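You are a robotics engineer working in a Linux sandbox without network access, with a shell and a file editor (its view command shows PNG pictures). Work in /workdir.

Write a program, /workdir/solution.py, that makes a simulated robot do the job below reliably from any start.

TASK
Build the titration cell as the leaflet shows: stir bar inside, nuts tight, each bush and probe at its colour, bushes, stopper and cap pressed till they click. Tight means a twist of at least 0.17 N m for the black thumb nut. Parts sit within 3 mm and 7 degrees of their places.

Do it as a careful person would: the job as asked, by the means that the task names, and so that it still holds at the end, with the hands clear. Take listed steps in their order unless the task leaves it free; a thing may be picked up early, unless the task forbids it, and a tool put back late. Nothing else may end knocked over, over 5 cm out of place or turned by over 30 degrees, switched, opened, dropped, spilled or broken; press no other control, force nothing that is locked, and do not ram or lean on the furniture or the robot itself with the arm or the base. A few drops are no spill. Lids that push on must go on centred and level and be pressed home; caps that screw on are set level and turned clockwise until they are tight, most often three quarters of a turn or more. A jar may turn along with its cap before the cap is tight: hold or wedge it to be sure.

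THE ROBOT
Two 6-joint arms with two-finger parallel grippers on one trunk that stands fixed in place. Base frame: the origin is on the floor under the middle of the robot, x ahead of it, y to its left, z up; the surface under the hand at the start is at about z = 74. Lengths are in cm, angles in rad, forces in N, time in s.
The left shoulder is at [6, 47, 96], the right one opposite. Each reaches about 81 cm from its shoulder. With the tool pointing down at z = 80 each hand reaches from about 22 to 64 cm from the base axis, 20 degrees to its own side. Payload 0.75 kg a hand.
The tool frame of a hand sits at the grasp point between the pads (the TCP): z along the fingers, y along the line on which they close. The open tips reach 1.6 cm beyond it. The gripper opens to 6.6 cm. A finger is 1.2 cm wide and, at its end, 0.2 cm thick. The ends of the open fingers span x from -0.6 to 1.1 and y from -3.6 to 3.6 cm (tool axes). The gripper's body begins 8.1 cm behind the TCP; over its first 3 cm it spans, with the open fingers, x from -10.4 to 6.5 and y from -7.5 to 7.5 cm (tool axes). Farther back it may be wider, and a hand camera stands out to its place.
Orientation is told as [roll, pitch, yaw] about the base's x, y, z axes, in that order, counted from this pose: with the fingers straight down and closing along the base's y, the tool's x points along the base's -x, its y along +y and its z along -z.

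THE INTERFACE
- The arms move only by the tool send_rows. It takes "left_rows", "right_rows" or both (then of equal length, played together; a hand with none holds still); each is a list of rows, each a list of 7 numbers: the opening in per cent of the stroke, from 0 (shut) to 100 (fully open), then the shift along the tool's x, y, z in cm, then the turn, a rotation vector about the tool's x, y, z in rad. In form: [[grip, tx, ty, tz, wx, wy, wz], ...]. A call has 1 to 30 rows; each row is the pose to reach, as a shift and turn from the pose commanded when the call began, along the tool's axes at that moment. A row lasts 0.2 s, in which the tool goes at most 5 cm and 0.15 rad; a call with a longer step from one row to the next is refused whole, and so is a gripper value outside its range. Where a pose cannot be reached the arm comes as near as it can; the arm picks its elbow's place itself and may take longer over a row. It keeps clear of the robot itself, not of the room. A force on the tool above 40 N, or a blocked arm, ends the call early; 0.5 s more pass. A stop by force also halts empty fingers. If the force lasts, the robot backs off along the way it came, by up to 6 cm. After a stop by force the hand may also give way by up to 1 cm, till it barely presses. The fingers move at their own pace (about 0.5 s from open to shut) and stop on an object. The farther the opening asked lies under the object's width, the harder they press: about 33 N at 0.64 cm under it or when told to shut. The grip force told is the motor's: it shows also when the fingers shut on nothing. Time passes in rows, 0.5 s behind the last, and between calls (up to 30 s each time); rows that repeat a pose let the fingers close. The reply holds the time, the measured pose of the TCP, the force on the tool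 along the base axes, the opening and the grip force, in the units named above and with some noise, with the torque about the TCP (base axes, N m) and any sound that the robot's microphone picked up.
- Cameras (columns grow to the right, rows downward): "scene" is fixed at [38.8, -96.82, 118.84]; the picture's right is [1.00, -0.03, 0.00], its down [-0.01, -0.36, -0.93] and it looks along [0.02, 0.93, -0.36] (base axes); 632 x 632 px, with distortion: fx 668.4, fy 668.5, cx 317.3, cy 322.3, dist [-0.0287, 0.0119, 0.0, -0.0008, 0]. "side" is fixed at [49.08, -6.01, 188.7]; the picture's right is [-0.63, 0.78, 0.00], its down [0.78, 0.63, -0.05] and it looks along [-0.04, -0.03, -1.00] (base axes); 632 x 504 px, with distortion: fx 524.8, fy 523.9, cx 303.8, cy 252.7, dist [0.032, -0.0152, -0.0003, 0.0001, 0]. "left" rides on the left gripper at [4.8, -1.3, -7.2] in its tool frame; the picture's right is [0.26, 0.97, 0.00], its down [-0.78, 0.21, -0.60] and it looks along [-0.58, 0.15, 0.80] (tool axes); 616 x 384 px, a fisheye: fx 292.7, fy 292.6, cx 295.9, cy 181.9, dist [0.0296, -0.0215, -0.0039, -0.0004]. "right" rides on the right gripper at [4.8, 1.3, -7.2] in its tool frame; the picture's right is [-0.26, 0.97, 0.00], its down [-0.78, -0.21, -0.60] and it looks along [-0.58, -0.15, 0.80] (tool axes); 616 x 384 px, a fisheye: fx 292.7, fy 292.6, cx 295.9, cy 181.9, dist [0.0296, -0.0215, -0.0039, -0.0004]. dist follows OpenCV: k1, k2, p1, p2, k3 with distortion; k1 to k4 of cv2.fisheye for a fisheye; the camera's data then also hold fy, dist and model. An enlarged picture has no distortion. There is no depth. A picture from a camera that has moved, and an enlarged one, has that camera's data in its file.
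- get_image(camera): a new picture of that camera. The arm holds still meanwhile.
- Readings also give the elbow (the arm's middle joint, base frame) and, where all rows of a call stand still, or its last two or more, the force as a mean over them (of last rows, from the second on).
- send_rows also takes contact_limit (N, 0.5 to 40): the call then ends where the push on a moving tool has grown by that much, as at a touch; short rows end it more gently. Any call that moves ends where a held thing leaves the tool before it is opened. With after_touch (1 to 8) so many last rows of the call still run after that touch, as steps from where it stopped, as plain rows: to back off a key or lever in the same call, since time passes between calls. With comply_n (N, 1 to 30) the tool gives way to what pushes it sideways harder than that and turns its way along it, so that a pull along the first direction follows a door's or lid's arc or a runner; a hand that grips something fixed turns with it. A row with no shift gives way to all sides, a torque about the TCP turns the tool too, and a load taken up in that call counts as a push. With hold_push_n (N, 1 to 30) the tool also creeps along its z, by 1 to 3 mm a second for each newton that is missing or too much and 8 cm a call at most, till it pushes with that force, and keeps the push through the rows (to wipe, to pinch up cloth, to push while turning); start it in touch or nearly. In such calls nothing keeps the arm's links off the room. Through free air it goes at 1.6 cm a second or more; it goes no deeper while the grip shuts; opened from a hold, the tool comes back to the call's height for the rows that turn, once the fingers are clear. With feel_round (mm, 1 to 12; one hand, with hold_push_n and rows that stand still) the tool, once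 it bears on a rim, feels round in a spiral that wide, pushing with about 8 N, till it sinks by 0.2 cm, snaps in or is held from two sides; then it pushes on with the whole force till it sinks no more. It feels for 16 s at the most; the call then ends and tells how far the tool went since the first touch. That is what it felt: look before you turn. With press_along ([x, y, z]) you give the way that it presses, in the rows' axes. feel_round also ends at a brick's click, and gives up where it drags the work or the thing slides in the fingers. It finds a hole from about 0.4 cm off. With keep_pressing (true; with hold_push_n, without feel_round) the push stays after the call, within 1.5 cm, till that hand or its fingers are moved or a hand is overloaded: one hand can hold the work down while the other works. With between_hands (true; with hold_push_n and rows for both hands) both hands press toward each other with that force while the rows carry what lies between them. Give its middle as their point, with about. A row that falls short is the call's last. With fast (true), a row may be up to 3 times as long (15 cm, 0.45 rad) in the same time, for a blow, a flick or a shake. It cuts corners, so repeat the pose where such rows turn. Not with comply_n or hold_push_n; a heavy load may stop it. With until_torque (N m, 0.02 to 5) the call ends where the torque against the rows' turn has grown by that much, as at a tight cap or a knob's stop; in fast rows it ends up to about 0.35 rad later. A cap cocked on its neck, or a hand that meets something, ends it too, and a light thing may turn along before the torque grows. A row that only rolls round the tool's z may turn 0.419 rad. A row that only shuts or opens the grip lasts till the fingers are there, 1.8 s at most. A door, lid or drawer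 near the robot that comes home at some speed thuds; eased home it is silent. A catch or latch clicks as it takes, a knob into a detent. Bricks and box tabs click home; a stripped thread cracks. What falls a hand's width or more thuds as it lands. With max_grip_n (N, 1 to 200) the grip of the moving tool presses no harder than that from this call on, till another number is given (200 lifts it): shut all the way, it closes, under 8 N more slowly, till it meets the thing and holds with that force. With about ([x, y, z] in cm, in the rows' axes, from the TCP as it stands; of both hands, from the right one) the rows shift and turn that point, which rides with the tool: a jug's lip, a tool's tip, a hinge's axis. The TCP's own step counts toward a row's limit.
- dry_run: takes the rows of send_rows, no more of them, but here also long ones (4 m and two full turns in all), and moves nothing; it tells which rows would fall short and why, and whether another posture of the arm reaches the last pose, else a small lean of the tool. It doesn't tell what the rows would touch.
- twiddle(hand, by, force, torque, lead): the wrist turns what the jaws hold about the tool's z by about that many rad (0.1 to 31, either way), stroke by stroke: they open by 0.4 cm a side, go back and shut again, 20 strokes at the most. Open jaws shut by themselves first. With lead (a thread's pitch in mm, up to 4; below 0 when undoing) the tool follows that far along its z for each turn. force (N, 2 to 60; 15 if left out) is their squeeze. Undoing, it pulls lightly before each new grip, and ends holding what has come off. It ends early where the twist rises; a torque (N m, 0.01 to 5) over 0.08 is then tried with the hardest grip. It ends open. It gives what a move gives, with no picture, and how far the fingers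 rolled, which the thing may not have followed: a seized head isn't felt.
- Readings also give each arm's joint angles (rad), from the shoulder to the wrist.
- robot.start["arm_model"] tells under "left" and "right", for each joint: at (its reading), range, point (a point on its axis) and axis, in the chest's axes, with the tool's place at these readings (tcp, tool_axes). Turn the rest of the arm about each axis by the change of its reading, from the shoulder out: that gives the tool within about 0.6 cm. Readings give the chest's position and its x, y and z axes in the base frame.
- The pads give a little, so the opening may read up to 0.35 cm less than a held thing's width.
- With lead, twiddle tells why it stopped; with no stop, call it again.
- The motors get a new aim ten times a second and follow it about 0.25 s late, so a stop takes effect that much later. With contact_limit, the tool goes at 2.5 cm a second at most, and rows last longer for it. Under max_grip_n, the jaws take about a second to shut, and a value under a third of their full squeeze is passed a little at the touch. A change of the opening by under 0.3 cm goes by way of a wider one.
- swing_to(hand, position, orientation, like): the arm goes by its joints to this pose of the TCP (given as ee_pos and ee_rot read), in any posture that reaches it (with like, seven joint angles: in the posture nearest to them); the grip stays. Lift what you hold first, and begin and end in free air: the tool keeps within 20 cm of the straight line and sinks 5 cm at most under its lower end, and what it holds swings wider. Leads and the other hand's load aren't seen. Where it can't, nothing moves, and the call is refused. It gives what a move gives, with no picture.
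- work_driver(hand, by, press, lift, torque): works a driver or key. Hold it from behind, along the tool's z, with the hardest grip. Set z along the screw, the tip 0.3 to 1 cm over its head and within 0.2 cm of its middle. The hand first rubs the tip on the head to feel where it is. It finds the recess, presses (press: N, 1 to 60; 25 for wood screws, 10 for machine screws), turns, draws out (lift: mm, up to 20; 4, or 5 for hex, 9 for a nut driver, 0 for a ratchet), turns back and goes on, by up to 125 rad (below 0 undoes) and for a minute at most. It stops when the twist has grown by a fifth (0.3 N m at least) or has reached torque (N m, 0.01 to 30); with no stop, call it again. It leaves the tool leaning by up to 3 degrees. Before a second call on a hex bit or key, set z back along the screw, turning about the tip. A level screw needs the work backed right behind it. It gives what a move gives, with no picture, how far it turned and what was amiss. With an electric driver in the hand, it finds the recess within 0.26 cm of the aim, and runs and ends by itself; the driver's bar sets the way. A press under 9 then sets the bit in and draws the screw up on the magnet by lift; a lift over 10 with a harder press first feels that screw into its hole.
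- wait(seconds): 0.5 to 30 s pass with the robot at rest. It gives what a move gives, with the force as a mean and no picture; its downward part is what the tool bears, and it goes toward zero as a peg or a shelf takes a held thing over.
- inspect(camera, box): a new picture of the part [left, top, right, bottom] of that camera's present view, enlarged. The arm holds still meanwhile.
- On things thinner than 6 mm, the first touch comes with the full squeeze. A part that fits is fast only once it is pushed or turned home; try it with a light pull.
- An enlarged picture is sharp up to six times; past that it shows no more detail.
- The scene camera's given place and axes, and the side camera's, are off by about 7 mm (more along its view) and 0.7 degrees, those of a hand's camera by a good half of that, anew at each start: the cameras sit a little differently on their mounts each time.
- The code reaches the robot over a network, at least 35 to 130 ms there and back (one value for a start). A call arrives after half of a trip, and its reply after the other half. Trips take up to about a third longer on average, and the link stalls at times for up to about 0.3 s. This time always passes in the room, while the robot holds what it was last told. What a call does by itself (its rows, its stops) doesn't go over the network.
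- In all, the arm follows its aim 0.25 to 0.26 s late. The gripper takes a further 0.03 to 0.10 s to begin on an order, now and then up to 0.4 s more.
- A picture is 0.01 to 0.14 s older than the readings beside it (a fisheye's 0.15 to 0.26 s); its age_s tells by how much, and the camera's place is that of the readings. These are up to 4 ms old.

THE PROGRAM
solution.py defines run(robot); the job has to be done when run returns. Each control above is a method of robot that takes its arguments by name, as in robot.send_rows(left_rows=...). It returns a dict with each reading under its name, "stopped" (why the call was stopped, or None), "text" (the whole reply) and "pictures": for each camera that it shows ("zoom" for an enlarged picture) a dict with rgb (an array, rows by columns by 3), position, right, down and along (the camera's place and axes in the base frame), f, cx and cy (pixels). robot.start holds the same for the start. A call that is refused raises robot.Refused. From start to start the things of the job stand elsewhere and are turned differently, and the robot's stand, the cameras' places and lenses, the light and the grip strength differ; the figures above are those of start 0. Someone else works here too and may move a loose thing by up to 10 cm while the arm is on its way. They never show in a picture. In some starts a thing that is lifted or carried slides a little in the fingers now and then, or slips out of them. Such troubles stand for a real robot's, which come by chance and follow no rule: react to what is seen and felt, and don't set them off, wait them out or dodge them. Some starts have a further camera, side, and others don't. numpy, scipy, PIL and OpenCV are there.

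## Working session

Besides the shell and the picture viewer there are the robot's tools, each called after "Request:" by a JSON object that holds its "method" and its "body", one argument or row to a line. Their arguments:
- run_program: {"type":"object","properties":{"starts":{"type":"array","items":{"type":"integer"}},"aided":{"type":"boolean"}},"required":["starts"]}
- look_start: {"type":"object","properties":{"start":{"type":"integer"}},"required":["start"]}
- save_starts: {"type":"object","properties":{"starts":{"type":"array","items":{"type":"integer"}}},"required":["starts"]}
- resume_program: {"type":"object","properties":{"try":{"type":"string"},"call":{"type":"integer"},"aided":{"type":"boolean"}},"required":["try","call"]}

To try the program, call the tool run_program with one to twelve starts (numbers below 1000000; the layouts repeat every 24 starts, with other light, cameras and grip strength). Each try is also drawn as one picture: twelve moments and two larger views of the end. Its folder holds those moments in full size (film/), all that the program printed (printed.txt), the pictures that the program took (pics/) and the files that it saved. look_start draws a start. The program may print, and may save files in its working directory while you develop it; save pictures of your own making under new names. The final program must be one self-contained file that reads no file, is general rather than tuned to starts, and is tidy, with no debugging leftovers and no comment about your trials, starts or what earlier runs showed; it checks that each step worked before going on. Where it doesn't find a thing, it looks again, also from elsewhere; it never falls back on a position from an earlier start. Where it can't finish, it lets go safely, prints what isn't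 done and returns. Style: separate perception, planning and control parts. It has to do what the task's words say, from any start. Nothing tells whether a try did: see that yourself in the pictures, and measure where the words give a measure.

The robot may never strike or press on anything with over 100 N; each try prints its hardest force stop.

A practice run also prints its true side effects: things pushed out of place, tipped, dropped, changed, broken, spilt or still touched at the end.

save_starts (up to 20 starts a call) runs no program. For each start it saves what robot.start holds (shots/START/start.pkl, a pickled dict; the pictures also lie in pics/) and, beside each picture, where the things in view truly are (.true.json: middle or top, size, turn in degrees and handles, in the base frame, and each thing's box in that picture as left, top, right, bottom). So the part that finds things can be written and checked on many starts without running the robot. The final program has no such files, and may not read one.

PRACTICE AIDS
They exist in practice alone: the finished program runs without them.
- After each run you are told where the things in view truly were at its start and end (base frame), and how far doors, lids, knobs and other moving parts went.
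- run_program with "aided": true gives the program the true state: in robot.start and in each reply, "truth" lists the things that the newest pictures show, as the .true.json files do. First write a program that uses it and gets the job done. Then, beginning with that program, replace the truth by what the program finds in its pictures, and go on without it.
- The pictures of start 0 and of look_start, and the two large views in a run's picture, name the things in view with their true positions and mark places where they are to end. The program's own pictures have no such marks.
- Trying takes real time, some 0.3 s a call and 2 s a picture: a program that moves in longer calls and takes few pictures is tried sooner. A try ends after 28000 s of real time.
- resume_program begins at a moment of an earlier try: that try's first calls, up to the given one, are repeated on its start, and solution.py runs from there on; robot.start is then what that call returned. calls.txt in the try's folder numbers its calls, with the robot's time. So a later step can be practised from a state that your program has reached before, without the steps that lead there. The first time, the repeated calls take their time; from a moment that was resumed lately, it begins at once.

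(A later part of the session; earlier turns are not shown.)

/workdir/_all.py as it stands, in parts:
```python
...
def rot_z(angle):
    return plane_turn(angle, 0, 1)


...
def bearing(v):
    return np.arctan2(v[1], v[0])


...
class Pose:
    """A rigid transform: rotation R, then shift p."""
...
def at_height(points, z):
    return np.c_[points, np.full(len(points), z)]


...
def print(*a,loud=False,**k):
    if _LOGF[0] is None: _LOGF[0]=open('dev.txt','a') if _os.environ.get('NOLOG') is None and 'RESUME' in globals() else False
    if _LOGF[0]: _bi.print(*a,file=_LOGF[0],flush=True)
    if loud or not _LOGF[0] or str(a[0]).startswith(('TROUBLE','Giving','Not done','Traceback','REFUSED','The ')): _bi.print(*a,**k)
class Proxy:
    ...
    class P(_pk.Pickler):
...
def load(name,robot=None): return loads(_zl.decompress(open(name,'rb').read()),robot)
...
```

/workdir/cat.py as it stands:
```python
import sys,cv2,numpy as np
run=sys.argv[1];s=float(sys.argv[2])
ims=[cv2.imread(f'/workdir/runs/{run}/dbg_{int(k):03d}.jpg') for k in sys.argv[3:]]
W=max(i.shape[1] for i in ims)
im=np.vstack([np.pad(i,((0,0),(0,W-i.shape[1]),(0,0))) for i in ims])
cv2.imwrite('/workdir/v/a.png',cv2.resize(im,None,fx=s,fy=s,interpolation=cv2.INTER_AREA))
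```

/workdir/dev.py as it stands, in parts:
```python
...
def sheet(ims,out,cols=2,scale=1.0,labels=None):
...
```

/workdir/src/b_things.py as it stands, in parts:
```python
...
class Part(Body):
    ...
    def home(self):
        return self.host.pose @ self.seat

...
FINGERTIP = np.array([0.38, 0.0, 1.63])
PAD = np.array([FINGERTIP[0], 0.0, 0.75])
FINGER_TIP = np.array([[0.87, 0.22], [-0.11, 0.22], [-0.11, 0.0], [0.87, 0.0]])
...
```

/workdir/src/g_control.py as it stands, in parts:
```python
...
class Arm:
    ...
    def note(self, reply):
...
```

Request:
{"method": "run_program", "body": {
  "starts": [1,6,9,15],
  "aided": true
}}

```text
start 1: the program ran to its end; ended at 239 s after 176 calls; force stops 0; side effects: none; picture: runs/024_start1/film.png
truly, at the start (base frame, cm): long stir bar middle [40.1, 7.7, 74.5], turned -5.0 degrees; cell lid middle [62.0, 27.3, 75.5], turned -108.0 degrees; blue electrode middle [66.1, -21.7, 79.8], turned -65.0 degrees; yellow temperature probe middle [60.5, -21.6, 79.4], turned -65.0 degrees; red dosing tip middle [62.6, -26.1, 79.6], turned -65.0 degrees; green gas frit middle [64.0, -17.2, 79.4], turned -65.0 degrees; orange drying tube middle [68.2, -26.3, 81.3], turned -65.0 degrees; black thumb nut middle [46.0, 22.6, 74.7], turned 32.0 degrees; black thumb nut middle [40.5, 17.8, 74.7], turned -144.0 degrees; blue port bush middle [40.1, 24.0, 75.1], turned 85.0 degrees; yellow port bush middle [47.7, -0.4, 75.1], turned -121.0 degrees; red port bush middle [41.2, -16.4, 75.1], turned 69.0 degrees; green port bush middle [46.1, -32.3, 75.1], turned 150.0 degrees; orange port bush middle [46.3, 12.5, 75.1], turned 7.0 degrees; orange drying tube cap middle [40.2, -33.6, 74.6], turned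 -70.0 degrees; purple stopper middle [39.8, -7.9, 75.5], turned -158.0 degrees
truly, at the end (base frame, cm): long stir bar middle [58.4, -4.8, 78.3], turned -136.0 degrees; cell lid middle [62.0, 27.3, 75.5], turned -108.0 degrees; blue electrode middle [66.1, -21.7, 79.8], turned -65.0 degrees; yellow temperature probe middle [60.5, -21.6, 79.4], turned -65.0 degrees; red dosing tip middle [62.6, -26.1, 79.6], turned -65.0 degrees; green gas frit middle [64.0, -17.2, 79.4], turned -65.0 degrees; orange drying tube middle [68.2, -26.3, 81.3], turned -65.0 degrees; black thumb nut middle [46.0, 22.6, 74.7], turned 32.0 degrees; black thumb nut middle [40.5, 17.8, 74.7], turned -144.0 degrees; blue port bush middle [40.1, 24.0, 75.1], turned 85.0 degrees; yellow port bush middle [47.7, -0.4, 75.1], turned -121.0 degrees; red port bush middle [41.2, -16.4, 75.1], turned 69.0 degrees; green port bush middle [46.1, -32.3, 75.1], turned 150.0 degrees; orange port bush middle [46.3, 12.5, 75.1], turned 7.0 degrees; orange drying tube cap middle [40.2, -33.6, 74.6], turned -70.0 degrees; purple stopper middle [39.8, -7.9, 75.5], turned -158.0 degrees
TROUBLE there is no way to bring the stir bar to its place
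TROUBLE there is no way to bring the stir bar to its place
TROUBLE there is no way to bring the stir bar to its place
TROUBLE there is no way to bring the stir bar to its place
TROUBLE there is no way to bring the stir bar to its place
TROUBLE there is no way to bring the stir bar to its place
TROUBLE there is no way to bring the stir bar to its place
Giving up: there is no way to bring the stir bar to its place
Not done: the stir bar is not in place
Not done: the lid is not in place
Not done: the left thumb nut is not in place
Not done: the right thumb nut is not in place
Not done: the blue bush is not in place
Not done: the orange bush is not in place
Not done: the green bush is not in place
Not done: the red bush is not in place
Not done: the yellow bush is not in place
Not done: the stopper is not in place
Not done: the blue probe is not in place
Not done: the yellow probe is not in place
Not done: the green probe is not in place
Not done: the red probe is not in place
Not done: the orange probe is not in place
Not done: the cap is not in place
end 176 t=289 19:26:16

start 6: the program ran to its end; ended at 202 s after 160 calls; force stops 8, the hardest at 40 N; side effects: tc nut1 is still touched; picture: runs/024_start6/film.png
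truly, at the start (base frame, cm): long stir bar middle [33.7, -16.7, 74.5], turned -125.0 degrees; cell lid middle [56.4, 10.8, 75.5], turned -102.0 degrees; blue electrode middle [58.3, -29.0, 79.8], turned -59.0 degrees; yellow temperature probe middle [52.7, -29.4, 79.4], turned -59.0 degrees; red dosing tip middle [55.3, -33.7, 79.6], turned -59.0 degrees; green gas frit middle [55.8, -24.7, 79.4], turned -59.0 degrees; orange drying tube middle [60.9, -33.3, 81.3], turned -59.0 degrees; black thumb nut middle [26.4, 20.2, 74.7], turned -103.0 degrees; black thumb nut middle [29.0, 6.2, 74.7], turned 3.0 degrees; blue port bush middle [46.2, 21.7, 75.1], turned 36.0 degrees; yellow port bush middle [34.4, 7.5, 75.1], turned 40.0 degrees; red port bush middle [37.2, -21.4, 75.1], turned 134.0 degrees; green port bush middle [44.4, -37.8, 75.1], turned -175.0 degrees; orange port bush middle [43.6, 7.1, 75.1], turned 114.0 degrees; orange drying tube cap middle [39.9, -29.0, 74.6], turned 19.0 degrees; purple stopper middle [38.7, -32.9, 75.5], turned 80.0 degrees
truly, at the end (base frame, cm): long stir bar middle [48.3, -9.7, 78.3], turned -147.0 degrees; cell lid middle [48.0, -10.0, 85.5], turned -90.0 degrees; blue electrode middle [58.3, -29.0, 79.8], turned -59.0 degrees; yellow temperature probe middle [52.7, -29.4, 79.4], turned -59.0 degrees; red dosing tip middle [55.3, -33.7, 79.6], turned -59.0 degrees; green gas frit middle [55.8, -24.7, 79.4], turned -59.0 degrees; orange drying tube middle [60.9, -33.3, 81.3], turned -59.0 degrees; black thumb nut middle [26.4, 20.2, 74.7], turned -103.0 degrees; black thumb nut middle [25.9, -4.2, 92.8], turned 0.0 degrees; blue port bush middle [46.2, 21.7, 75.1], turned 36.0 degrees; yellow port bush middle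 [34.4, 7.5, 75.1], turned 40.0 degrees; red port bush middle [37.2, -21.4, 75.1], turned 134.0 degrees; green port bush middle [44.4, -37.8, 75.1], turned -175.0 degrees; orange port bush middle [43.6, 7.1, 75.1], turned 114.0 degrees; orange drying tube cap middle [39.9, -29.0, 74.6], turned 19.0 degrees; purple stopper middle [38.7, -32.9, 75.5], turned 80.0 degrees
TROUBLE stopped in row 14 (right hand): the force on the tool passed its limit at 40 N (the readings are from after the stop) (hand on the other arm); the commanded pose is now the measured one
TROUBLE stopped in row 4 (right hand): the force on the tool passed its limit at 40 N (the readings are from after the stop) (hand on the other arm); the commanded pose is now the measured one
TROUBLE stopped in row 6 (right hand): the force on the tool passed its limit at 40 N (the readings are from after the stop) (hand on the other arm); the commanded pose is now the measured one
TROUBLE stopped in row 6 (right hand): the force on the tool passed its limit at 40 N (the readings are from after the stop) (hand on the other arm); the commanded pose is now the measured one
TROUBLE stopped in row 7 (right hand): the force on the tool passed its limit at 40 N (the readings are from after the stop) (hand on the other arm); the commanded pose is now the measured one
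TROUBLE stopped in row 6 (right hand): the force on the tool passed its limit at 40 N (the readings are from after the stop) (hand on the other arm); the commanded pose is now the measured one
TROUBLE stopped in row 6 (right hand): the force on the tool passed its limit at 40 N (the readings are from after the stop) (hand on the other arm); the commanded pose is now the measured one
Giving up: stopped in row 6 (right hand): the force on the tool passed its limit at 40 N (the readings are from after the stop) (hand on the other arm); the commanded pose is now the measured one
The right hand is not clear: stopped in row 6 (right hand): the force on the tool passed its limit at 40 N (the readings are from after the stop) (hand on the other arm); the commanded pose is now the measured one
Not done: the left thumb nut is not in place
Not done: the right thumb nut is not in place
Not done: the blue bush is not in place
Not done: the orange bush is not in place
Not done: the green bush is not in place
Not done: the red bush is not in place
Not done: the yellow bush is not in place
Not done: the stopper is not in place
Not done: the blue probe is not in place
Not done: the yellow probe is not in place
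Not done: the green probe is not in place
Not done: the red probe is not in place
Not done: the orange probe is not in place
Not done: the cap is not in place
end 160 t=255 19:26:16

start 9: the program ran to its end; ended at 1331 s after 839 calls; force stops 0; side effects: none; picture: runs/024_start9/film.png
truly, at the start (base frame, cm): long stir bar middle [42.4, 4.4, 74.5], turned -139.0 degrees; cell lid middle [59.8, 23.1, 75.5], turned -74.0 degrees; blue electrode middle [64.2, -26.2, 79.8], turned -95.0 degrees; yellow temperature probe middle [59.4, -23.3, 79.4], turned -95.0 degrees; red dosing tip middle [59.0, -28.3, 79.6], turned -95.0 degrees; green gas frit middle [64.6, -21.2, 79.4], turned -95.0 degrees; orange drying tube middle [63.8, -31.2, 81.3], turned -95.0 degrees; black thumb nut middle [42.8, 25.3, 74.7], turned 170.0 degrees; black thumb nut middle [38.6, 18.7, 74.7], turned -63.0 degrees; blue port bush middle [36.7, 28.5, 75.1], turned -164.0 degrees; yellow port bush middle [37.2, 7.8, 75.1], turned -65.0 degrees; red port bush middle [40.7, -3.7, 75.1], turned 112.0 degrees; green port bush middle [60.2, -38.5, 75.1], turned 71.0 degrees; orange port bush middle [36.1, 3.4, 75.1], turned 57.0 degrees; orange drying tube cap middle [33.0, -24.0, 74.6], turned -32.0 degrees; purple stopper middle [34.4, -12.4, 75.5], turned 73.0 degrees
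truly, at the end (base frame, cm): long stir bar middle [53.5, 0.7, 78.3], turned -129.0 degrees; cell lid middle [52.9, 0.0, 85.5], turned -90.0 degrees; blue electrode middle [56.2, 0.0, 85.2], turned -78.0 degrees; yellow temperature probe middle [54.0, -3.1, 84.8], turned -55.0 degrees; red dosing tip middle [50.3, -1.9, 85.0], turned -45.0 degrees; green gas frit middle [50.2, 1.9, 84.8], turned -58.0 degrees; orange drying tube middle [53.9, 3.1, 86.7], turned -51.0 degrees; black thumb nut middle [54.4, 7.8, 85.7], turned 35.0 degrees; black thumb nut middle [54.4, -7.8, 85.8], turned -69.0 degrees; blue port bush middle [56.2, 0.0, 85.1], turned -165.0 degrees; yellow port bush middle [54.0, -3.1, 85.1], turned -65.0 degrees; red port bush middle [50.3, -1.9, 85.1], turned 116.0 degrees; green port bush middle [50.3, 1.9, 85.1], turned 55.0 degrees; orange port bush middle [54.0, 3.2, 85.1], turned 43.0 degrees; orange drying tube cap middle [53.9, 3.1, 90.3], turned -47.0 degrees; purple stopper middle [52.9, 0.0, 87.1], turned 66.0 degrees
TROUBLE the left thumb nut is not tight
TROUBLE the left thumb nut is not tight
TROUBLE the left thumb nut is not tight
REFUSED swing_to it found no way there; nothing moved
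REFUSED swing_to it found no way there; nothing moved
TROUBLE the right thumb nut is not tight
TROUBLE the right thumb nut is not tight
REFUSED swing_to it found no way there; nothing moved
REFUSED swing_to it found no way there; nothing moved
REFUSED swing_to it found no way there; nothing moved
REFUSED swing_to it found no way there; nothing moved
REFUSED swing_to it found no way there; nothing moved
end 832 t=1607 19:26:16

start 15: the program ran to its end; ended at 1428 s after 946 calls; force stops 0; side effects: none; picture: runs/024_start15/film.png
truly, at the start (base frame, cm): long stir bar middle [29.9, 24.1, 74.5], turned -106.0 degrees; cell lid middle [54.3, 36.6, 75.5], turned 107.0 degrees; blue electrode middle [59.3, -9.1, 79.8], turned -114.0 degrees; yellow temperature probe middle [55.7, -4.8, 79.4], turned -114.0 degrees; red dosing tip middle [53.7, -9.3, 79.6], turned -114.0 degrees; green gas frit middle [61.3, -4.5, 79.4], turned -114.0 degrees; orange drying tube middle [57.3, -13.6, 81.3], turned -114.0 degrees; black thumb nut middle [27.5, 40.2, 74.7], turned 49.0 degrees; black thumb nut middle [29.6, 32.7, 74.7], turned -34.0 degrees; blue port bush middle [50.6, 22.4, 75.1], turned -87.0 degrees; yellow port bush middle [37.8, 28.7, 75.1], turned 76.0 degrees; red port bush middle [46.3, -5.4, 75.1], turned -15.0 degrees; green port bush middle [54.2, -29.7, 75.1], turned 41.0 degrees; orange port bush middle [31.9, 12.3, 75.1], turned 23.0 degrees; orange drying tube cap middle [39.5, -19.8, 74.6], turned 74.0 degrees; purple stopper middle [36.4, -2.6, 75.5], turned -84.0 degrees
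truly, at the end (base frame, cm): long stir bar middle [48.1, 9.8, 78.3], turned 139.0 degrees; cell lid middle [47.9, 10.0, 85.5], turned -90.0 degrees; blue electrode middle [51.2, 10.0, 85.2], turned -71.0 degrees; yellow temperature probe middle [57.3, 13.5, 74.7], turned 167.0 degrees; red dosing tip middle [53.7, -9.3, 79.6], turned -114.0 degrees; green gas frit middle [45.2, 12.0, 84.8], turned -115.0 degrees; orange drying tube middle [49.0, 13.2, 86.7], turned -28.0 degrees; black thumb nut middle [49.4, 17.8, 85.7], turned 17.0 degrees; black thumb nut middle [49.4, 2.2, 85.8], turned 111.0 degrees; blue port bush middle [51.2, 10.0, 85.1], turned -41.0 degrees; yellow port bush middle [48.9, 6.9, 85.1], turned 47.0 degrees; red port bush middle [45.2, 8.1, 85.1], turned 15.0 degrees; green port bush middle [45.2, 12.0, 85.1], turned 70.0 degrees; orange port bush middle [48.9, 13.2, 85.1], turned 10.0 degrees; orange drying tube cap middle [39.5, -19.8, 74.6], turned 74.0 degrees; purple stopper middle [47.9, 10.0, 87.1], turned -71.0 degrees
TROUBLE the left thumb nut is not where it was
TROUBLE the left thumb nut is not tight
TROUBLE the left thumb nut is not tight
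TROUBLE the left thumb nut is not tight
TROUBLE the right thumb nut is not tight
TROUBLE the right thumb nut is not tight
TROUBLE the right thumb nut is not tight
REFUSED swing_to it found no way there; nothing moved
REFUSED swing_to it found no way there; nothing moved
TROUBLE the yellow probe does not go into its seat
TROUBLE the yellow probe does not go into its seat
TROUBLE the yellow probe does not go into its seat
TROUBLE the yellow probe is not where it was
TROUBLE there is no way to bring the yellow probe to its place
TROUBLE there is no way to bring the yellow probe to its place
TROUBLE the yellow probe is nowhere to be seen
Giving up: the yellow probe is nowhere to be seen
Not done: the yellow probe is not in place
Not done: the red probe is not in place
Not done: the cap is not in place
end 944 t=1689 19:26:16
```

```bash
cd /workdir; python3 lg.py 024_start1 | cut -c1-900; python3 lg.py 024_start6 | cut -c1-700;  python3 lg.py 024_start9 024_start15 | sed 's/REFUSED swing_to it found no way there; nothing moved/REF/g; s/TROUBLE the/T:/g' | cut -c1-4200
```

```text
## 024_start1
cell 0.78 [56.88 -5.45 74. ] [58] | sb L20+R35 | sb R35 s2:0.68 found stir bar (array([65.56, 6.96, 74.46]), 1.57) TROUBLE there is no way to bring the stir bar to its place found stir bar (array([ 76.98, -10.73, 74.46]), 1.57) TROUBLE there is no way to bring the stir bar to its place found stir bar (array([ 76.29, -12.35, 74.46]), 1.57) TROUBLE there is no way to bring the stir bar to its place found stir bar (array([ 75.41, -15.92, 74.46]), 1.57) TROUBLE there is no way to bring the stir bar to its place found stir bar (array([ 76.25, -12.05, 74.46]), 1.57) TROUBLE there is no way to bring the stir bar to its place found stir bar (array([ 75.62, -15.04, 74.46]), 1.57) TROUBLE there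 is no way to bring the stir bar to its place found stir bar (array([ 76.57, -10.83, 74.46]), 1.57) TROUBLE there is no way to bring the stir bar to its place Giving up: there is no way to bring the stir bar
## 024_start6
cell 0.89 [47.99 -9.33 74. ] [59] | sb R10 found stir bar (array([48.32, -9.7 , 78.31]), 1.57) [85] | l L42 [111] | ltn R28 STOP 117 send_rows stopped in row 14 (right hand): the force on the tool passed its limit at 40 N (the readin TROUBLE stopped in row 14 (right hand): the force on the tool passed its limit at 40 N (the readings are from after the stop) (hand on the other arm); | ltn R28 STOP 122 send_rows stopped in row 4 (right hand): the force on the tool passed its limit at 40 N (the reading TROUBLE stopped in row 4 (right hand): the force on the tool passed its limit at 40 N (the readings are from after the stop) (hand on the other arm);  | ltn R28 STOP 138 send_rows stopped in row 
## 024_start9
cell 0.84 [53.55 0.12 74. ] [57] | sb R35 s1:0.68 found stir bar (array([54.02, 0.95, 78.31]), 1.57) [84] | l L35 [110] | ltn L20 at z0.60 T0 STOP 218 send_rows stopped in row 4 (left hand): the torque grew by the amount asked; the commanded pose is n run down 0.6032551335187435 -0.04991675293039588 False left 19 twists [ 0.08 0.03 -0.01 0.02 -0.03 0.11] T: left thumb nut is not tight STOP 243 send_rows stopped in row 4 (left hand): the torque grew by the amount asked; the commanded pose is n run down 0.0 0.0 False left 19 twists [ 0.07 0.04 -0.03 0.07 0.09 0.06] T: left thumb nut is not tight STOP 272 send_rows stopped in row 4 (left hand): the torque grew by the amount asked; the commanded pose is n run down 0.0 -0.03437746770784939 False left 19 twists [0.09 0.04 0.02 0.03 0.05 0.07] T: left thumb nut is not tight STOP 297 send_rows stopped in row 8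 (left hand): the torque grew by the amount asked; the commanded pose is n run down 0.0 0.0 False left 19 twists [0.33 0.34] [311] | rtn L48 REF REF at z0.49 T0 STOP 410 send_rows stopped in row 9 (right hand): the torque grew by the amount asked; the commanded pose is run down 0.4769742681087621 -0.07306521521682807 False right 19 twists [0.13 0.11 0.01 0.03 0.09 0.18] T: right thumb nut is not tight STOP 438 send_rows stopped in row 4 (right hand): the torque grew by the amount asked; the commanded pose is run down 0.0 0.0 False right 19 twists [0.09 0.05 0. 0.04 0.06 0.06] T: right thumb nut is not tight STOP 463 send_rows stopped in row 2 (right hand): the held thing left the tool; the commanded pose is now the run down 0.0 0.0 False right 19 twists [0.24 0.24 0.19 0.17 0.23 0.32] [481] | ob L28 S [507] | bb L42 S [534] | gb R35 S [559] | yb R28 S [586] | rb R28 S [612] | s L35 S [640] | op R42 [672] | bp R42 [701] | gp R35 [735] | yp R35 g53:0.62 [766] | rp R28 [794] | c R42 REF REF REF REF REF pop@819 S S [829] end 832 t=1607 19:26:16
## 024_start15
cell 0.57 [48.66 9.88 74. ] [59] | sb L10 found stir bar (array([48.48, 9.16, 78.31]), 1.57) [87] | l L20 [115] | ltn L10 s5:0.00 T: left thumb nut is not where it was found left thumb nut (array([27.82, 39.96, 74.75]), 0.0) | ltn L20 at z0.58 T0 STOP 183 send_rows stopped in row 3 (left hand): the torque grew by the amount asked; the commanded pose is n run down 0.5900621081398185 0.4410930814058046 False left 27 twists [ 0.02 0. -0.03 0. 0. 0.05] T: left thumb nut is not tight STOP 211 send_rows stopped in row 3 (left hand): the torque grew by the amount asked; the commanded pose is n run down 0.4074133177285262 0.4074133177285262 False left 27 twists [0.05 0.05 0. 0.01 0.05 0.06] T: left thumb nut is not tight STOP 237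 send_rows stopped in row 4 (left hand): the torque grew by the amount asked; the commanded pose is n run down 0.38039645844021663 0.38039645844021663 False left 27 twists [0. 0.03 0.04 0.06 0.03 0.01] T: left thumb nut is not tight STOP 295 send_rows stopped in row 2 (left hand): the torque grew by the amount asked; the commanded pose is n run down 0.3547206167965271 -0.04253012116084376 False left 27 twists [0.18 0.28 0.32 0.11 0.24 0.25] [312] | rtn L20 at z0.52 T0 STOP 409 send_rows stopped in row 8 (left hand): the torque grew by the amount asked; the commanded pose is n run down 0.5087108053291729 -0.006951210288567822 False left 19 twists [0.16 0.15 0.07 0.13 0.26 0.25] T: right thumb nut is not tight STOP 437 send_rows stopped in row 9 (left hand): the torque grew by the amount asked; the commanded pose is n run down 0.0 0.0 False left 19 twists [0.22 0.22 0.16 0.14 0.22 0.27] T: right thumb nut is not tight STOP 465 send_rows stopped in row 4 (left hand): the torque grew by the amount asked; the commanded pose is n run down 0.002028815745944712 0.002028815745944712 False left 19 twists [ 0.09 0.1 -0.04 0.04 0.05 0.1 ] T: right thumb nut is not tight STOP 494 send_rows stopped in row 8 (left hand): the torque grew by the amount asked; the commanded pose is n run down 0.00036016130731297835 -0.034017306400536414 False left 19 twists [0.3 0.23 0.17 0.22 0.27 0.3 ] [512] | ob L20 S [537] | bb L35 S [563] | gb R48 REF REF S [590] | yb L42 S [618] | rb R35 S [649] | s L28 S [678] | op R54 [706] | bp R48 [738] | gp R48 [767] | yp R42 g56:0.66 T: yellow probe does not go into its seat g57:0.62 T: yellow probe does not go into its seat g58:0.60 T: yellow probe does not go into its seat g59:0.59 | yp L28 s60:0.23 T: yellow probe is not where it was found yellow probe None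 found yellow probe (array([47.05, 6.6 , 83.25]), 0.0) T:re is no way to bring the yellow probe to its place found yellow probe None found yellow probe (array([47.04, 6.58, 83.25]), 0.0) T:re is no way to bring the yellow probe to its place found yellow probe None found yellow probe None found yellow probe None found yellow probe None found yellow probe None found yellow probe None T: yellow probe is nowhere to be seen Giving up: the yellow probe is nowhere to be seen Not done: the yellow probe is not in place Not done: the red probe is not in place Not done: the cap is not in place end 944 t=1689 19:26:16
```

```bash
cd /workdir; export OMP_NUM_THREADS=1; cat > t32.py <<'E'
from dev import *
R='runs/'+sys.argv[1];a,b=int(sys.argv[3]),int(sys.argv[4])
job=load(f'{R}/state_{int(sys.argv[2]):04d}.bin');P={p.name:p for p in job.world.parts};arms={x.side:x for x in job.arms}
L=pickle.load(open(R+'/log.pkl','rb'))
for e in L:
    if a<=e['n']<=b and 'r' in e:
        r=e['r']
        if e['name']=='inspect':
            t=r.get('truth');t=t.get('things',t) if isinstance(t,dict) else t
            print(e['n'],'truth',[(x['centre'],x['yaw']) for x in t or [] if 'nut' in x['name'] and x['centre'][2]>80]);continue
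        if e['name']!='send_rows' or not set(e['where'])&{'run_down','tighten'} or 'travel' in e['where']: continue
        side=list(e['kw'])[0][:-5];arm=arms[side];arm.note(r);_,_,_,bp,bR=e['before'][side];arm.bias=Pose(bp,bR)
        t=arm.tool;nut=min([P['left thumb nut'],P['right thumb nut']],key=lambda n:np.linalg.norm(n.home.p-t.p))
        d=t(PAD)-nut.home.p;h=bearing(-t.R[:,0]);low=t(at_height(FINGER_TIP,FINGERTIP[2]))[:,2].min()-nut.home.p[2]
        what=[w for w in e['where'] if w in('shut','open_to','glide')][0]
        print(e['n'],what[:4],'hd %.2f lean %.0f'%(h,np.degrees(np.pi-t.tilt)),(rot_z(-h)@d)[:2],'low %.2f w %.2f'%(low,arm.width),'Tz %.2f Troll %.2f'%(arm.torque[2],-arm.torque@t.axis),'F',arm.force.round(0),'STOP' if r['stopped'] else '')
E
python3 t32.py 024_start9 311 130 150; python3 t32.py 024_start9 311 205 311
```

```text
132 truth [([54.4, 7.8, 86.3], 150.0)]
133 truth [([54.4, 7.8, 86.3], 150.0)]
137 open hd 0.40 lean 25 [0.04 0.13] low 3.09 w 3.53 Tz -0.11 Troll -0.02 F [-17.  18.  -2.] 
138 truth [([54.4, 7.8, 86.3], 150.0)]
139 truth [([54.4, 7.8, 86.3], 150.0)]
141 shut hd 0.40 lean 25 [ 0.02 -0.01] low 0.30 w 2.40 Tz -0.12 Troll -0.01 F [-17.  18.  -0.] 
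142 glid hd -1.74 lean 25 [-0.18  0.05] low 0.59 w 2.37 Tz 0.19 Troll 0.02 F [-21.  13.  -6.] 
143 open hd -1.75 lean 25 [-0.12 -0.01] low 0.88 w 3.51 Tz 0.13 Troll -0.02 F [-20.  12.  -1.] 
144 glid hd 0.40 lean 25 [0.03 0.11] low 0.96 w 3.51 Tz -0.11 Troll 0.02 F [-18.  19.  -2.] 
145 shut hd 0.41 lean 25 [-0.02 -0.03] low 0.97 w 2.38 Tz -0.11 Troll -0.01 F [-17.  18.  -1.] 
146 glid hd -1.75 lean 25 [-0.07  0.05] low 1.00 w 2.40 Tz 0.19 Troll 0.04 F [-20.  12.  -0.] 
147 open hd -1.75 lean 25 [-0.08 -0.01] low 1.00 w 3.49 Tz 0.14 Troll 0.00 F [-22.  14.  -2.] 
148 glid hd 0.40 lean 25 [0.06 0.1 ] low 0.99 w 3.49 Tz -0.17 Troll -0.02 F [-18.  19.  -3.] 
149 shut hd 0.41 lean 25 [ 0.05 -0.03] low 1.06 w 2.40 Tz -0.12 Troll 0.03 F [-14.  16.   1.] 
150 glid hd -1.75 lean 25 [-0.06  0.05] low 0.95 w 2.39 Tz 0.11 Troll -0.02 F [-19.  11.  -0.] 
205 shut hd 0.40 lean 25 [-0.   -0.03] low 0.20 w 2.40 Tz -0.14 Troll 0.01 F [-16.  18.   1.] 
206 glid hd -1.75 lean 25 [-0.12  0.05] low 0.25 w 2.37 Tz 0.15 Troll 0.01 F [-20.  12.   0.] 
207 open hd -1.75 lean 25 [-0.01 -0.14] low 0.33 w 3.51 Tz 0.15 Troll 0.00 F [-20.  11.  -2.] 
208 glid hd 0.41 lean 25 [0.07 0.12] low 0.43 w 3.51 Tz -0.10 Troll 0.00 F [-16.  17.  -2.] 
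209 shut hd 0.41 lean 25 [ 0.09 -0.03] low 0.52 w 2.42 Tz -0.13 Troll -0.03 F [-15.  17.   0.] 
210 glid hd -1.75 lean 25 [-0.02  0.06] low 0.44 w 2.36 Tz 0.15 Troll -0.03 F [-20.  12.   0.] 
211 open hd -1.75 lean 25 [-0.06 -0.04] low 0.42 w 3.49 Tz 0.12 Troll -0.00 F [-20.  12.  -1.] 
212 glid hd 0.40 lean 25 [0.09 0.07] low 0.43 w 3.49 Tz -0.15 Troll -0.05 F [-17.  19.  -2.] 
213 shut hd 0.41 lean 25 [ 0.06 -0.04] low 0.44 w 2.41 Tz -0.09 Troll 0.01 F [-16.  17.  -0.] 
214 glid hd -1.74 lean 25 [-0.15  0.06] low 0.48 w 2.45 Tz 0.21 Troll 0.08 F [-22.  13.  -1.] 
215 open hd -1.75 lean 25 [-0.15  0.06] low 0.36 w 3.53 Tz 0.13 Troll -0.01 F [-22.  13.  -1.] 
216 glid hd 0.41 lean 25 [0.13 0.09] low 0.40 w 3.53 Tz -0.17 Troll -0.01 F [-17.  18.  -0.] 
217 shut hd 0.41 lean 25 [0.17 0.  ] low 0.43 w 2.46 Tz -0.08 Troll -0.04 F [-8.  9. -0.] 
218 glid hd 0.07 lean 25 [-0.13  0.02] low 0.40 w 2.44 Tz -0.12 Troll 0.03 F [-7.  8. -3.] STOP
219 open hd 0.07 lean 25 [-0.1   0.07] low 0.41 w 3.43 Tz -0.08 Troll 0.06 F [-4.  6. -2.] 
220 glid hd 0.08 lean 26 [0.13 0.06] low 5.19 w 3.43 Tz -0.09 Troll -0.01 F [-2.  0. -7.] 
222 open hd 0.09 lean 27 [0.36 0.09] low 4.10 w 3.43 Tz 0.13 Troll 0.07 F [ 8. -8.  4.] 
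223 truth [([54.4, 7.8, 85.7], 59.0)]
224 truth [([54.4, 7.8, 85.7], 59.0)]
226 shut hd 0.05 lean 26 [ 0.11 -0.22] low 1.52 w 0.00 Tz 0.04 Troll -0.04 F [-5.  4.  2.] 
227 glid hd -0.18 lean 26 [ 0.31 -0.21] low 2.28 w 0.00 Tz 0.08 Troll -0.02 F [ 17. -16.  -1.] 
228 glid hd -0.42 lean 27 [ 0.44 -0.13] low 2.20 w 0.00 Tz 0.03 Troll -0.07 F [ 17. -16.  -1.] 
229 glid hd -0.67 lean 27 [ 0.45 -0.18] low 2.18 w 0.00 Tz -0.01 Troll -0.04 F [ 15. -14.  -2.] 
230 glid hd -0.91 lean 26 [0.37 0.03] low 1.92 w 0.00 Tz 0.02 Troll -0.08 F [-14.  12.  -1.] 
231 glid hd -1.16 lean 26 [0.39 0.11] low 1.93 w 0.00 Tz -0.03 Troll -0.08 F [-11.   7.   1.] 
232 glid hd -1.40 lean 26 [0.24 0.25] low 1.84 w 0.00 Tz 0.11 Troll -0.03 F [-19.  12.  -2.] 
233 open hd -1.40 lean 26 [0.29 0.18] low 1.88 w 3.51 Tz -0.05 Troll -0.09 F [-9.  6.  1.] 
234 glid hd -1.41 lean 27 [0.53 0.35] low 6.69 w 3.51 Tz 0.07 Troll 0.04 F [ 8. -5. -5.] 
238 open hd 0.41 lean 25 [-0.    0.02] low 3.13 w 3.51 Tz -0.10 Troll 0.03 F [-17.  17.  -2.] 
239 truth [([54.4, 7.8, 85.7], 59.0)]
240 truth [([54.4, 7.8, 85.7], 59.0)]
242 shut hd 0.40 lean 25 [-0.1  -0.07] low 0.10 w 2.43 Tz -0.11 Troll 0.04 F [-14.  16.  -0.] 
243 glid hd 0.11 lean 25 [-0.16 -0.04] low 0.21 w 2.42 Tz -0.12 Troll 0.03 F [-7.  8. -1.] STOP
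244 open hd 0.12 lean 25 [-0.16  0.03] low 0.29 w 3.53 Tz -0.12 Troll 0.01 F [-9. 10. -1.] 
245 glid hd 0.13 lean 26 [ 0.14 -0.22] low 4.93 w 3.53 Tz -0.09 Troll -0.00 F [ 0. -1. -7.] 
247 open hd 0.14 lean 27 [ 0.37 -0.32] low 4.31 w 3.53 Tz -0.13 Troll 0.02 F [-14.  14.  -1.] 
248 truth [([54.4, 7.8, 85.7], 58.0)]
249 truth [([54.4, 7.8, 85.7], 58.0)]
251 shut hd 0.06 lean 26 [ 0.18 -0.3 ] low 1.67 w 0.00 Tz 0.00 Troll 0.01 F [-2.  2.  2.] 
252 glid hd -0.18 lean 27 [ 0.39 -0.26] low 2.04 w 0.00 Tz 0.07 Troll -0.04 F [ 18. -17.  -2.] 
253 glid hd -0.43 lean 27 [ 0.46 -0.1 ] low 2.10 w 0.00 Tz 0.04 Troll -0.04 F [ 18. -16.  -2.] 
254 glid hd -0.67 lean 27 [0.42 0.02] low 2.05 w 0.00 Tz -0.03 Troll -0.08 F [ 18. -15.  -2.] 
255 glid hd -0.91 lean 26 [0.32 0.02] low 1.78 w 0.00 Tz 0.07 Troll -0.04 F [-15.  11.  -1.] 
256 glid hd -1.15 lean 26 [0.32 0.15] low 1.85 w 0.00 Tz 0.09 Troll -0.03 F [-16.  11.  -1.] 
257 glid hd -1.39 lean 26 [0.36 0.11] low 1.87 w 0.00 Tz 0.06 Troll -0.09 F [-20.  11.  -0.] 
258 open hd -1.40 lean 26 [0.33 0.13] low 1.90 w 3.51 Tz -0.02 Troll 0.03 F [-9.  7.  0.] 
259 glid hd -1.40 lean 27 [0.53 0.31] low 6.70 w 3.51 Tz 0.08 Troll 0.02 F [ 0. -0. -6.] 
263 open hd 0.41 lean 25 [0.06 0.13] low 3.53 w 3.51 Tz 0.07 Troll -0.03 F [ 4. -5.  4.] 
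264 truth [([54.4, 7.8, 85.7], 58.0)]
265 truth [([54.4, 7.8, 85.7], 58.0)]
267 shut hd 0.40 lean 25 [ 0.04 -0.05] low 0.04 w 2.45 Tz 0.11 Troll 0.00 F [ 1. -2.  4.] 
268 glid hd -1.75 lean 25 [-0.12  0.07] low 0.40 w 2.45 Tz 0.20 Troll 0.03 F [-21.  13.  -2.] 
269 open hd -1.75 lean 25 [-0.06 -0.08] low -0.03 w 3.45 Tz 0.04 Troll 0.03 F [-1. -0.  0.] 
270 glid hd 0.40 lean 25 [-0.08  0.09] low 0.40 w 3.45 Tz -0.13 Troll 0.01 F [-18.  19.  -1.] 
271 shut hd 0.40 lean 25 [-0.09 -0.03] low 0.21 w 2.43 Tz -0.10 Troll 0.04 F [-18.  19.   0.] 
272 glid hd 0.12 lean 25 [-0.1 -0. ] low 0.26 w 2.43 Tz -0.10 Troll 0.03 F [-10.  11.  -0.] STOP
273 open hd 0.13 lean 25 [-0.1   0.05] low 0.36 w 3.52 Tz -0.08 Troll 0.04 F [-8.  9. -1.] 
274 glid hd 0.14 lean 26 [ 0.16 -0.21] low 5.11 w 3.52 Tz -0.10 Troll -0.02 F [ 1.  0. -7.] 
276 open hd 0.14 lean 27 [ 0.46 -0.4 ] low 4.70 w 3.52 Tz 0.08 Troll 0.00 F [ 5. -5.  4.] 
277 truth [([54.4, 7.8, 85.7], 56.0)]
278 truth [([54.4, 7.8, 85.7], 56.0)]
280 shut hd 0.05 lean 26 [ 0.26 -0.39] low 1.85 w 0.03 Tz 0.10 Troll 0.04 F [-1. -0.  3.] 
281 glid hd -0.19 lean 26 [ 0.35 -0.33] low 2.16 w 0.03 Tz 0.09 Troll -0.03 F [ 17. -17.  -2.] 
282 glid hd -0.43 lean 27 [ 0.49 -0.18] low 2.09 w 0.03 Tz 0.04 Troll -0.04 F [ 17. -16.  -2.] 
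283 glid hd -0.67 lean 26 [0.44 0.05] low 2.18 w 0.03 Tz 0.02 Troll -0.03 F [ 13. -11.  -3.] 
284 glid hd -0.91 lean 26 [0.47 0.13] low 1.87 w 0.03 Tz 0.03 Troll -0.05 F [-15.  10.  -1.] 
285 glid hd -1.16 lean 26 [0.38 0.14] low 1.91 w 0.03 Tz 0.05 Troll -0.05 F [-16.  12.  -0.] 
286 glid hd -1.40 lean 26 [0.41 0.17] low 1.91 w 0.03 Tz 0.07 Troll -0.03 F [-12.   9.  -0.] 
287 open hd -1.40 lean 26 [0.41 0.13] low 1.88 w 3.49 Tz 0.12 Troll 0.01 F [-19.  12.  -2.] 
288 glid hd -1.41 lean 27 [0.75 0.39] low 6.73 w 3.49 Tz 0.11 Troll 0.04 F [-2.  1. -7.] 
292 open hd 0.40 lean 25 [-0.06  0.23] low 3.23 w 3.49 Tz -0.02 Troll 0.02 F [-16.  17.  -1.] 
293 truth [([54.4, 7.8, 85.7], 56.0)]
294 truth [([54.4, 7.8, 85.7], 56.0)]
296 shut hd 0.40 lean 25 [ 0.02 -0.07] low 0.06 w 2.47 Tz -0.13 Troll 0.04 F [-17.  17.  -0.] 
297 glid hd -0.37 lean 25 [-0.04 -0.01] low 0.40 w 2.42 Tz -0.06 Troll 0.04 F [-1.  3. -1.] STOP
298 open hd -0.37 lean 25 [ 0.   -0.01] low 0.53 w 3.50 Tz 0.03 Troll 0.02 F [ 7. -6.  2.] 
299 glid hd -0.36 lean 27 [ 0.47 -0.15] low 5.11 w 3.50 Tz -0.04 Troll -0.03 F [-1.  1. -7.] 
303 open hd 0.04 lean 25 [-0.06 -0.16] low 3.38 w 3.50 Tz 0.06 Troll -0.02 F [ 3. -3.  5.] 
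304 truth [([54.4, 7.8, 85.7], 55.0)]
305 truth [([54.4, 7.8, 85.7], 55.0)]
307 shut hd 0.04 lean 25 [-0.07 -0.07] low 0.32 w 2.36 Tz 0.05 Troll 0.04 F [-5.  3.  6.] 
308 glid hd -0.18 lean 25 [-0.09 -0.05] low 0.33 w 2.35 Tz 0.33 Troll 0.11 F [ 20. -19.  -5.] 
309 glid hd -0.41 lean 25 [-0.1  -0.01] low 0.35 w 2.39 Tz 0.34 Troll 0.15 F [ 18. -17.  -5.] 
310 open hd -0.43 lean 25 [-0.06 -0.01] low 0.55 w 3.49 Tz 0.00 Troll 0.07 F [ 6. -6. -6.] 
311 glid hd -0.42 lean 25 [-0.05 -0.07] low 3.89 w 3.49 Tz -0.04 Troll -0.04 F [ 0.  0. -7.] 
```

```bash
cd /workdir; sed -n '/leg yellow probe/,$p' runs/024_start15/dev.txt | head -30 | cut -c1-150; python3 cat.py 024_start15 0.8 56 58 59
```

```text
leg yellow probe [('right', 42, np.float64(3.8))]
  spot#55 yellow probe 0.98
   grip 1.25 [ 0.036  0.084 -0.038 -0.011  0.002 -0.004]
  gauge#56 yellow probe [0.66 0.83 0.81 0.85]
  enter h 6.17 [0.13 0.05 0.33 0.57 0.  ] F [-4.9 -6.8  3.1] T [-0.06  0.2  -0.01] w 1.25
  enter h 6.15 [-0.07 -0.18 -0.63  0.45 -0.  ] F [-2.3 -3.7  8.5] T [-0.33  0.13 -0.05] w 1.25
  enter h 6.07 [-0.36 -0.47 -1.33  1.21 -0.  ] F [-0.6 -0.3  9.5] T [ 0.19 -0.23  0.03] w 1.25
TROUBLE the yellow probe does not go into its seat
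  gauge#57 yellow probe [0.62 0.84 0.81 0.85]
  enter h 6.18 [ 0.07 -0.04  0.24  0.05  0.  ] F [-6.6 -9.3  2.6] T [-0.02  0.15 -0.03] w 1.25
  enter h 6.14 [-0.11 -0.22 -0.66  0.6  -0.  ] F [11.3 16.1  7.1] T [-0.35  0.2  -0.02] w 1.25
  enter h 6.09 [-0.36 -0.46 -1.35  1.12 -0.  ] F [-1.6 -0.8  8.6] T [ 0.1  -0.17  0.03] w 1.25
TROUBLE the yellow probe does not go into its seat
  gauge#58 yellow probe [0.6  0.84 0.85 0.84]
  enter h 6.16 [ 0.01 -0.01 -0.42 -0.61 -0.  ] F [-4.3 -6.4  3.7] T [-0.3   0.21 -0.08] w 1.24
  enter h 6.12 [-0.32 -0.31 -0.91  0.59 -0.  ] F [5.9 7.5 9.7] T [-0.23  0.29 -0.07] w 1.26
  enter h 6.05 [-0.57 -0.52 -1.47  1.36 -0.  ] F [ 6.4  9.6 11.4] T [-0.12  0.26 -0.02] w 1.26
TROUBLE the yellow probe does not go into its seat
  gauge#59 yellow probe [0.59 0.85 0.85 0.85]
  enter h 6.13 [ 0.1  -0.02 -0.58 -0.18 -0.  ] F [1.4 1.4 4.1] T [-0.19  0.24 -0.04] w 1.26
  enter h 5.52 [-0.11 -0.12 -0.48 -0.05 -0.  ] F [-6.4 -8.6  1. ] T [0.   0.1  0.04] w 1.26
  enter h 4.89 [-0.13 -0.04 -0.19  0.03 -0.  ] F [1.3 0.3 5. ] T [-0.16  0.24 -0.05] w 1.26
  enter h 4.77 [-0.6  -0.5  -1.48  1.33 -0.  ] F [ 6.8  8.1 12.7] T [-0.21  0.29 -0.07] w 1.26
leg yellow probe [('left', 28, np.float64(3.6))]
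  spot#60 yellow probe 0.23
TROUBLE the yellow probe is not where it was
  found yellow probe None
  found yellow probe (array([47.05,  6.6 , 83.25]), 0.0)
TROUBLE there is no way to bring the yellow probe to its place
  found yellow probe None
```

View /workdir/v/a.png

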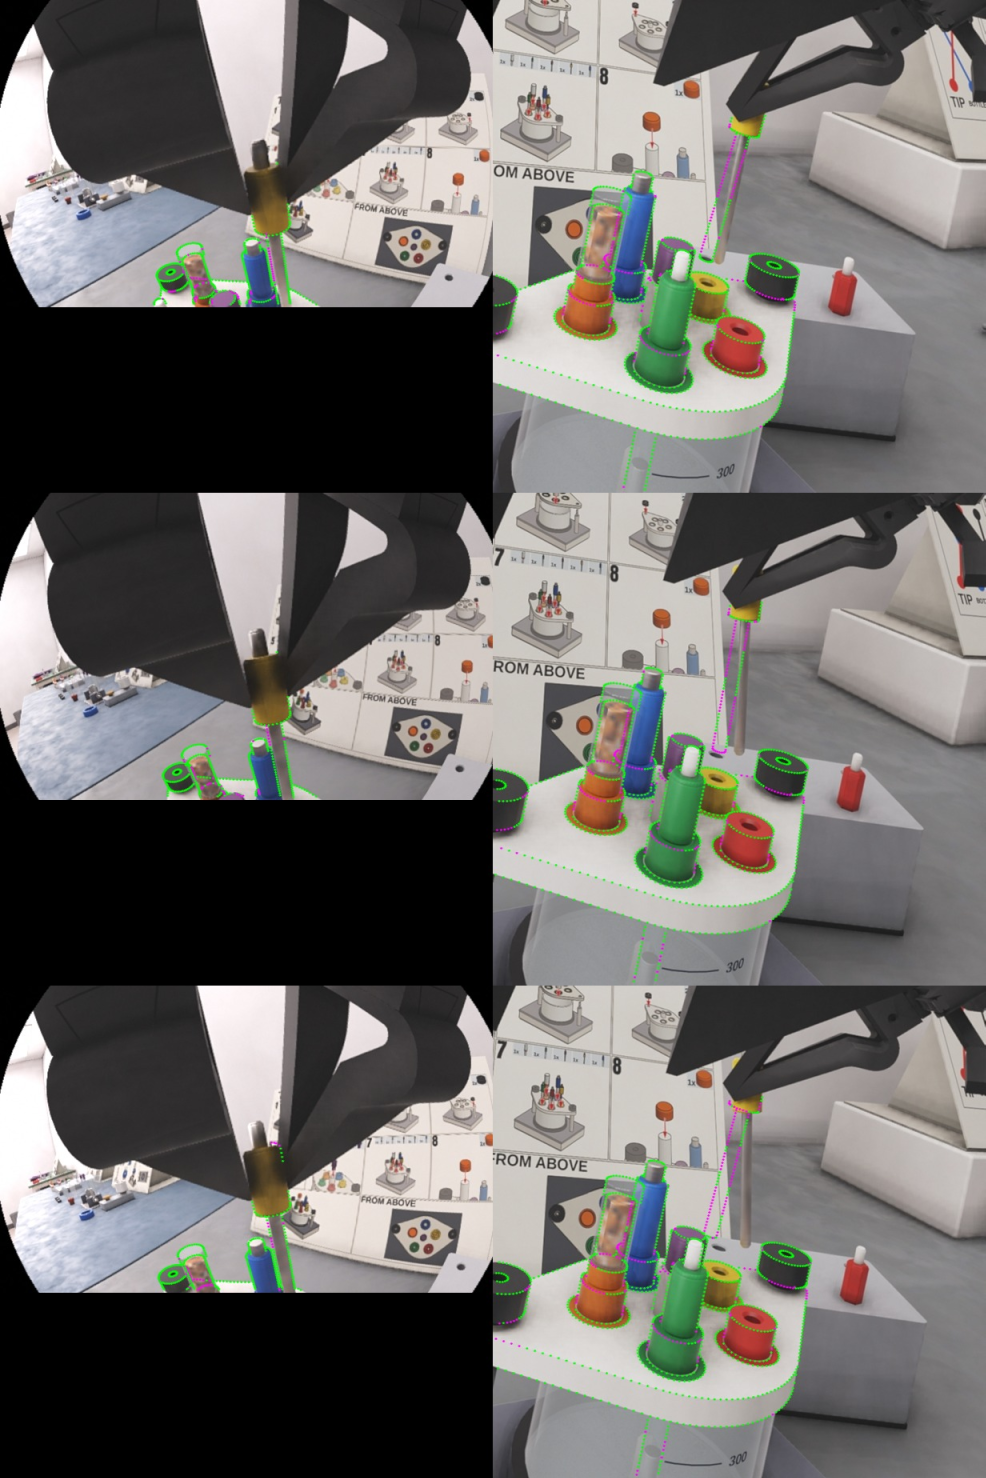

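```bash
cd /workdir; export OMP_NUM_THREADS=1; cat > t33.py <<'E'
from dev import *
def inspects(R):
    L=pickle.load(open(R+'/log.pkl','rb'))
    pics=[e for e in L if e['name'] in('inspect','get_image') and 'r' in e]
    files=sorted([f for f in glob.glob(R+'/pics/*.png') if not os.path.basename(f).startswith('000')],key=lambda f:int(os.path.basename(f).split('_')[0]))
    return list(zip(pics,files))
if __name__=='__main__':
    R='runs/024_start9';I=[(e,f) for e,f in inspects(R) if 'gauge' in e['where'] and 'deliver' in e['where'] and 640<e['n']<800]
    print([(e['n'],os.path.basename(f)) for e,f in I])
    ims=[np.array(Image.open(f))[::-1,::-1] for e,f in I[1::2]]
    sheet([cv2.resize(i[60:440,170:400],None,fx=1.7,fy=1.7,interpolation=cv2.INTER_CUBIC) for i in ims[1:]],'v/a.png',4)
E
python3 t33.py
```

```text
[]Traceback (most recent call last):
  File "/workdir/t33.py", line 11, in <module>
    sheet([cv2.resize(i[60:440,170:400],None,fx=1.7,fy=1.7,interpolation=cv2.INTER_CUBIC) for i in ims[1:]],'v/a.png',4)
    ~~~~~^^^^^^^^^^^^^^^^^^^^^^^^^^^^^^^^^^^^^^^^^^^^^^^^^^^^^^^^^^^^^^^^^^^^^^^^^^^^^^^^^^^^^^^^^^^^^^^^^^^^^^^^^^^^^^^
  File "/workdir/dev.py", line 23, in sheet
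    W=max(i.shape[1] for i in ims);H=max(i.shape[0] for i in ims);rows=(len(ims)+cols-1)//cols
ValueError: max() iterable argument is empty
```

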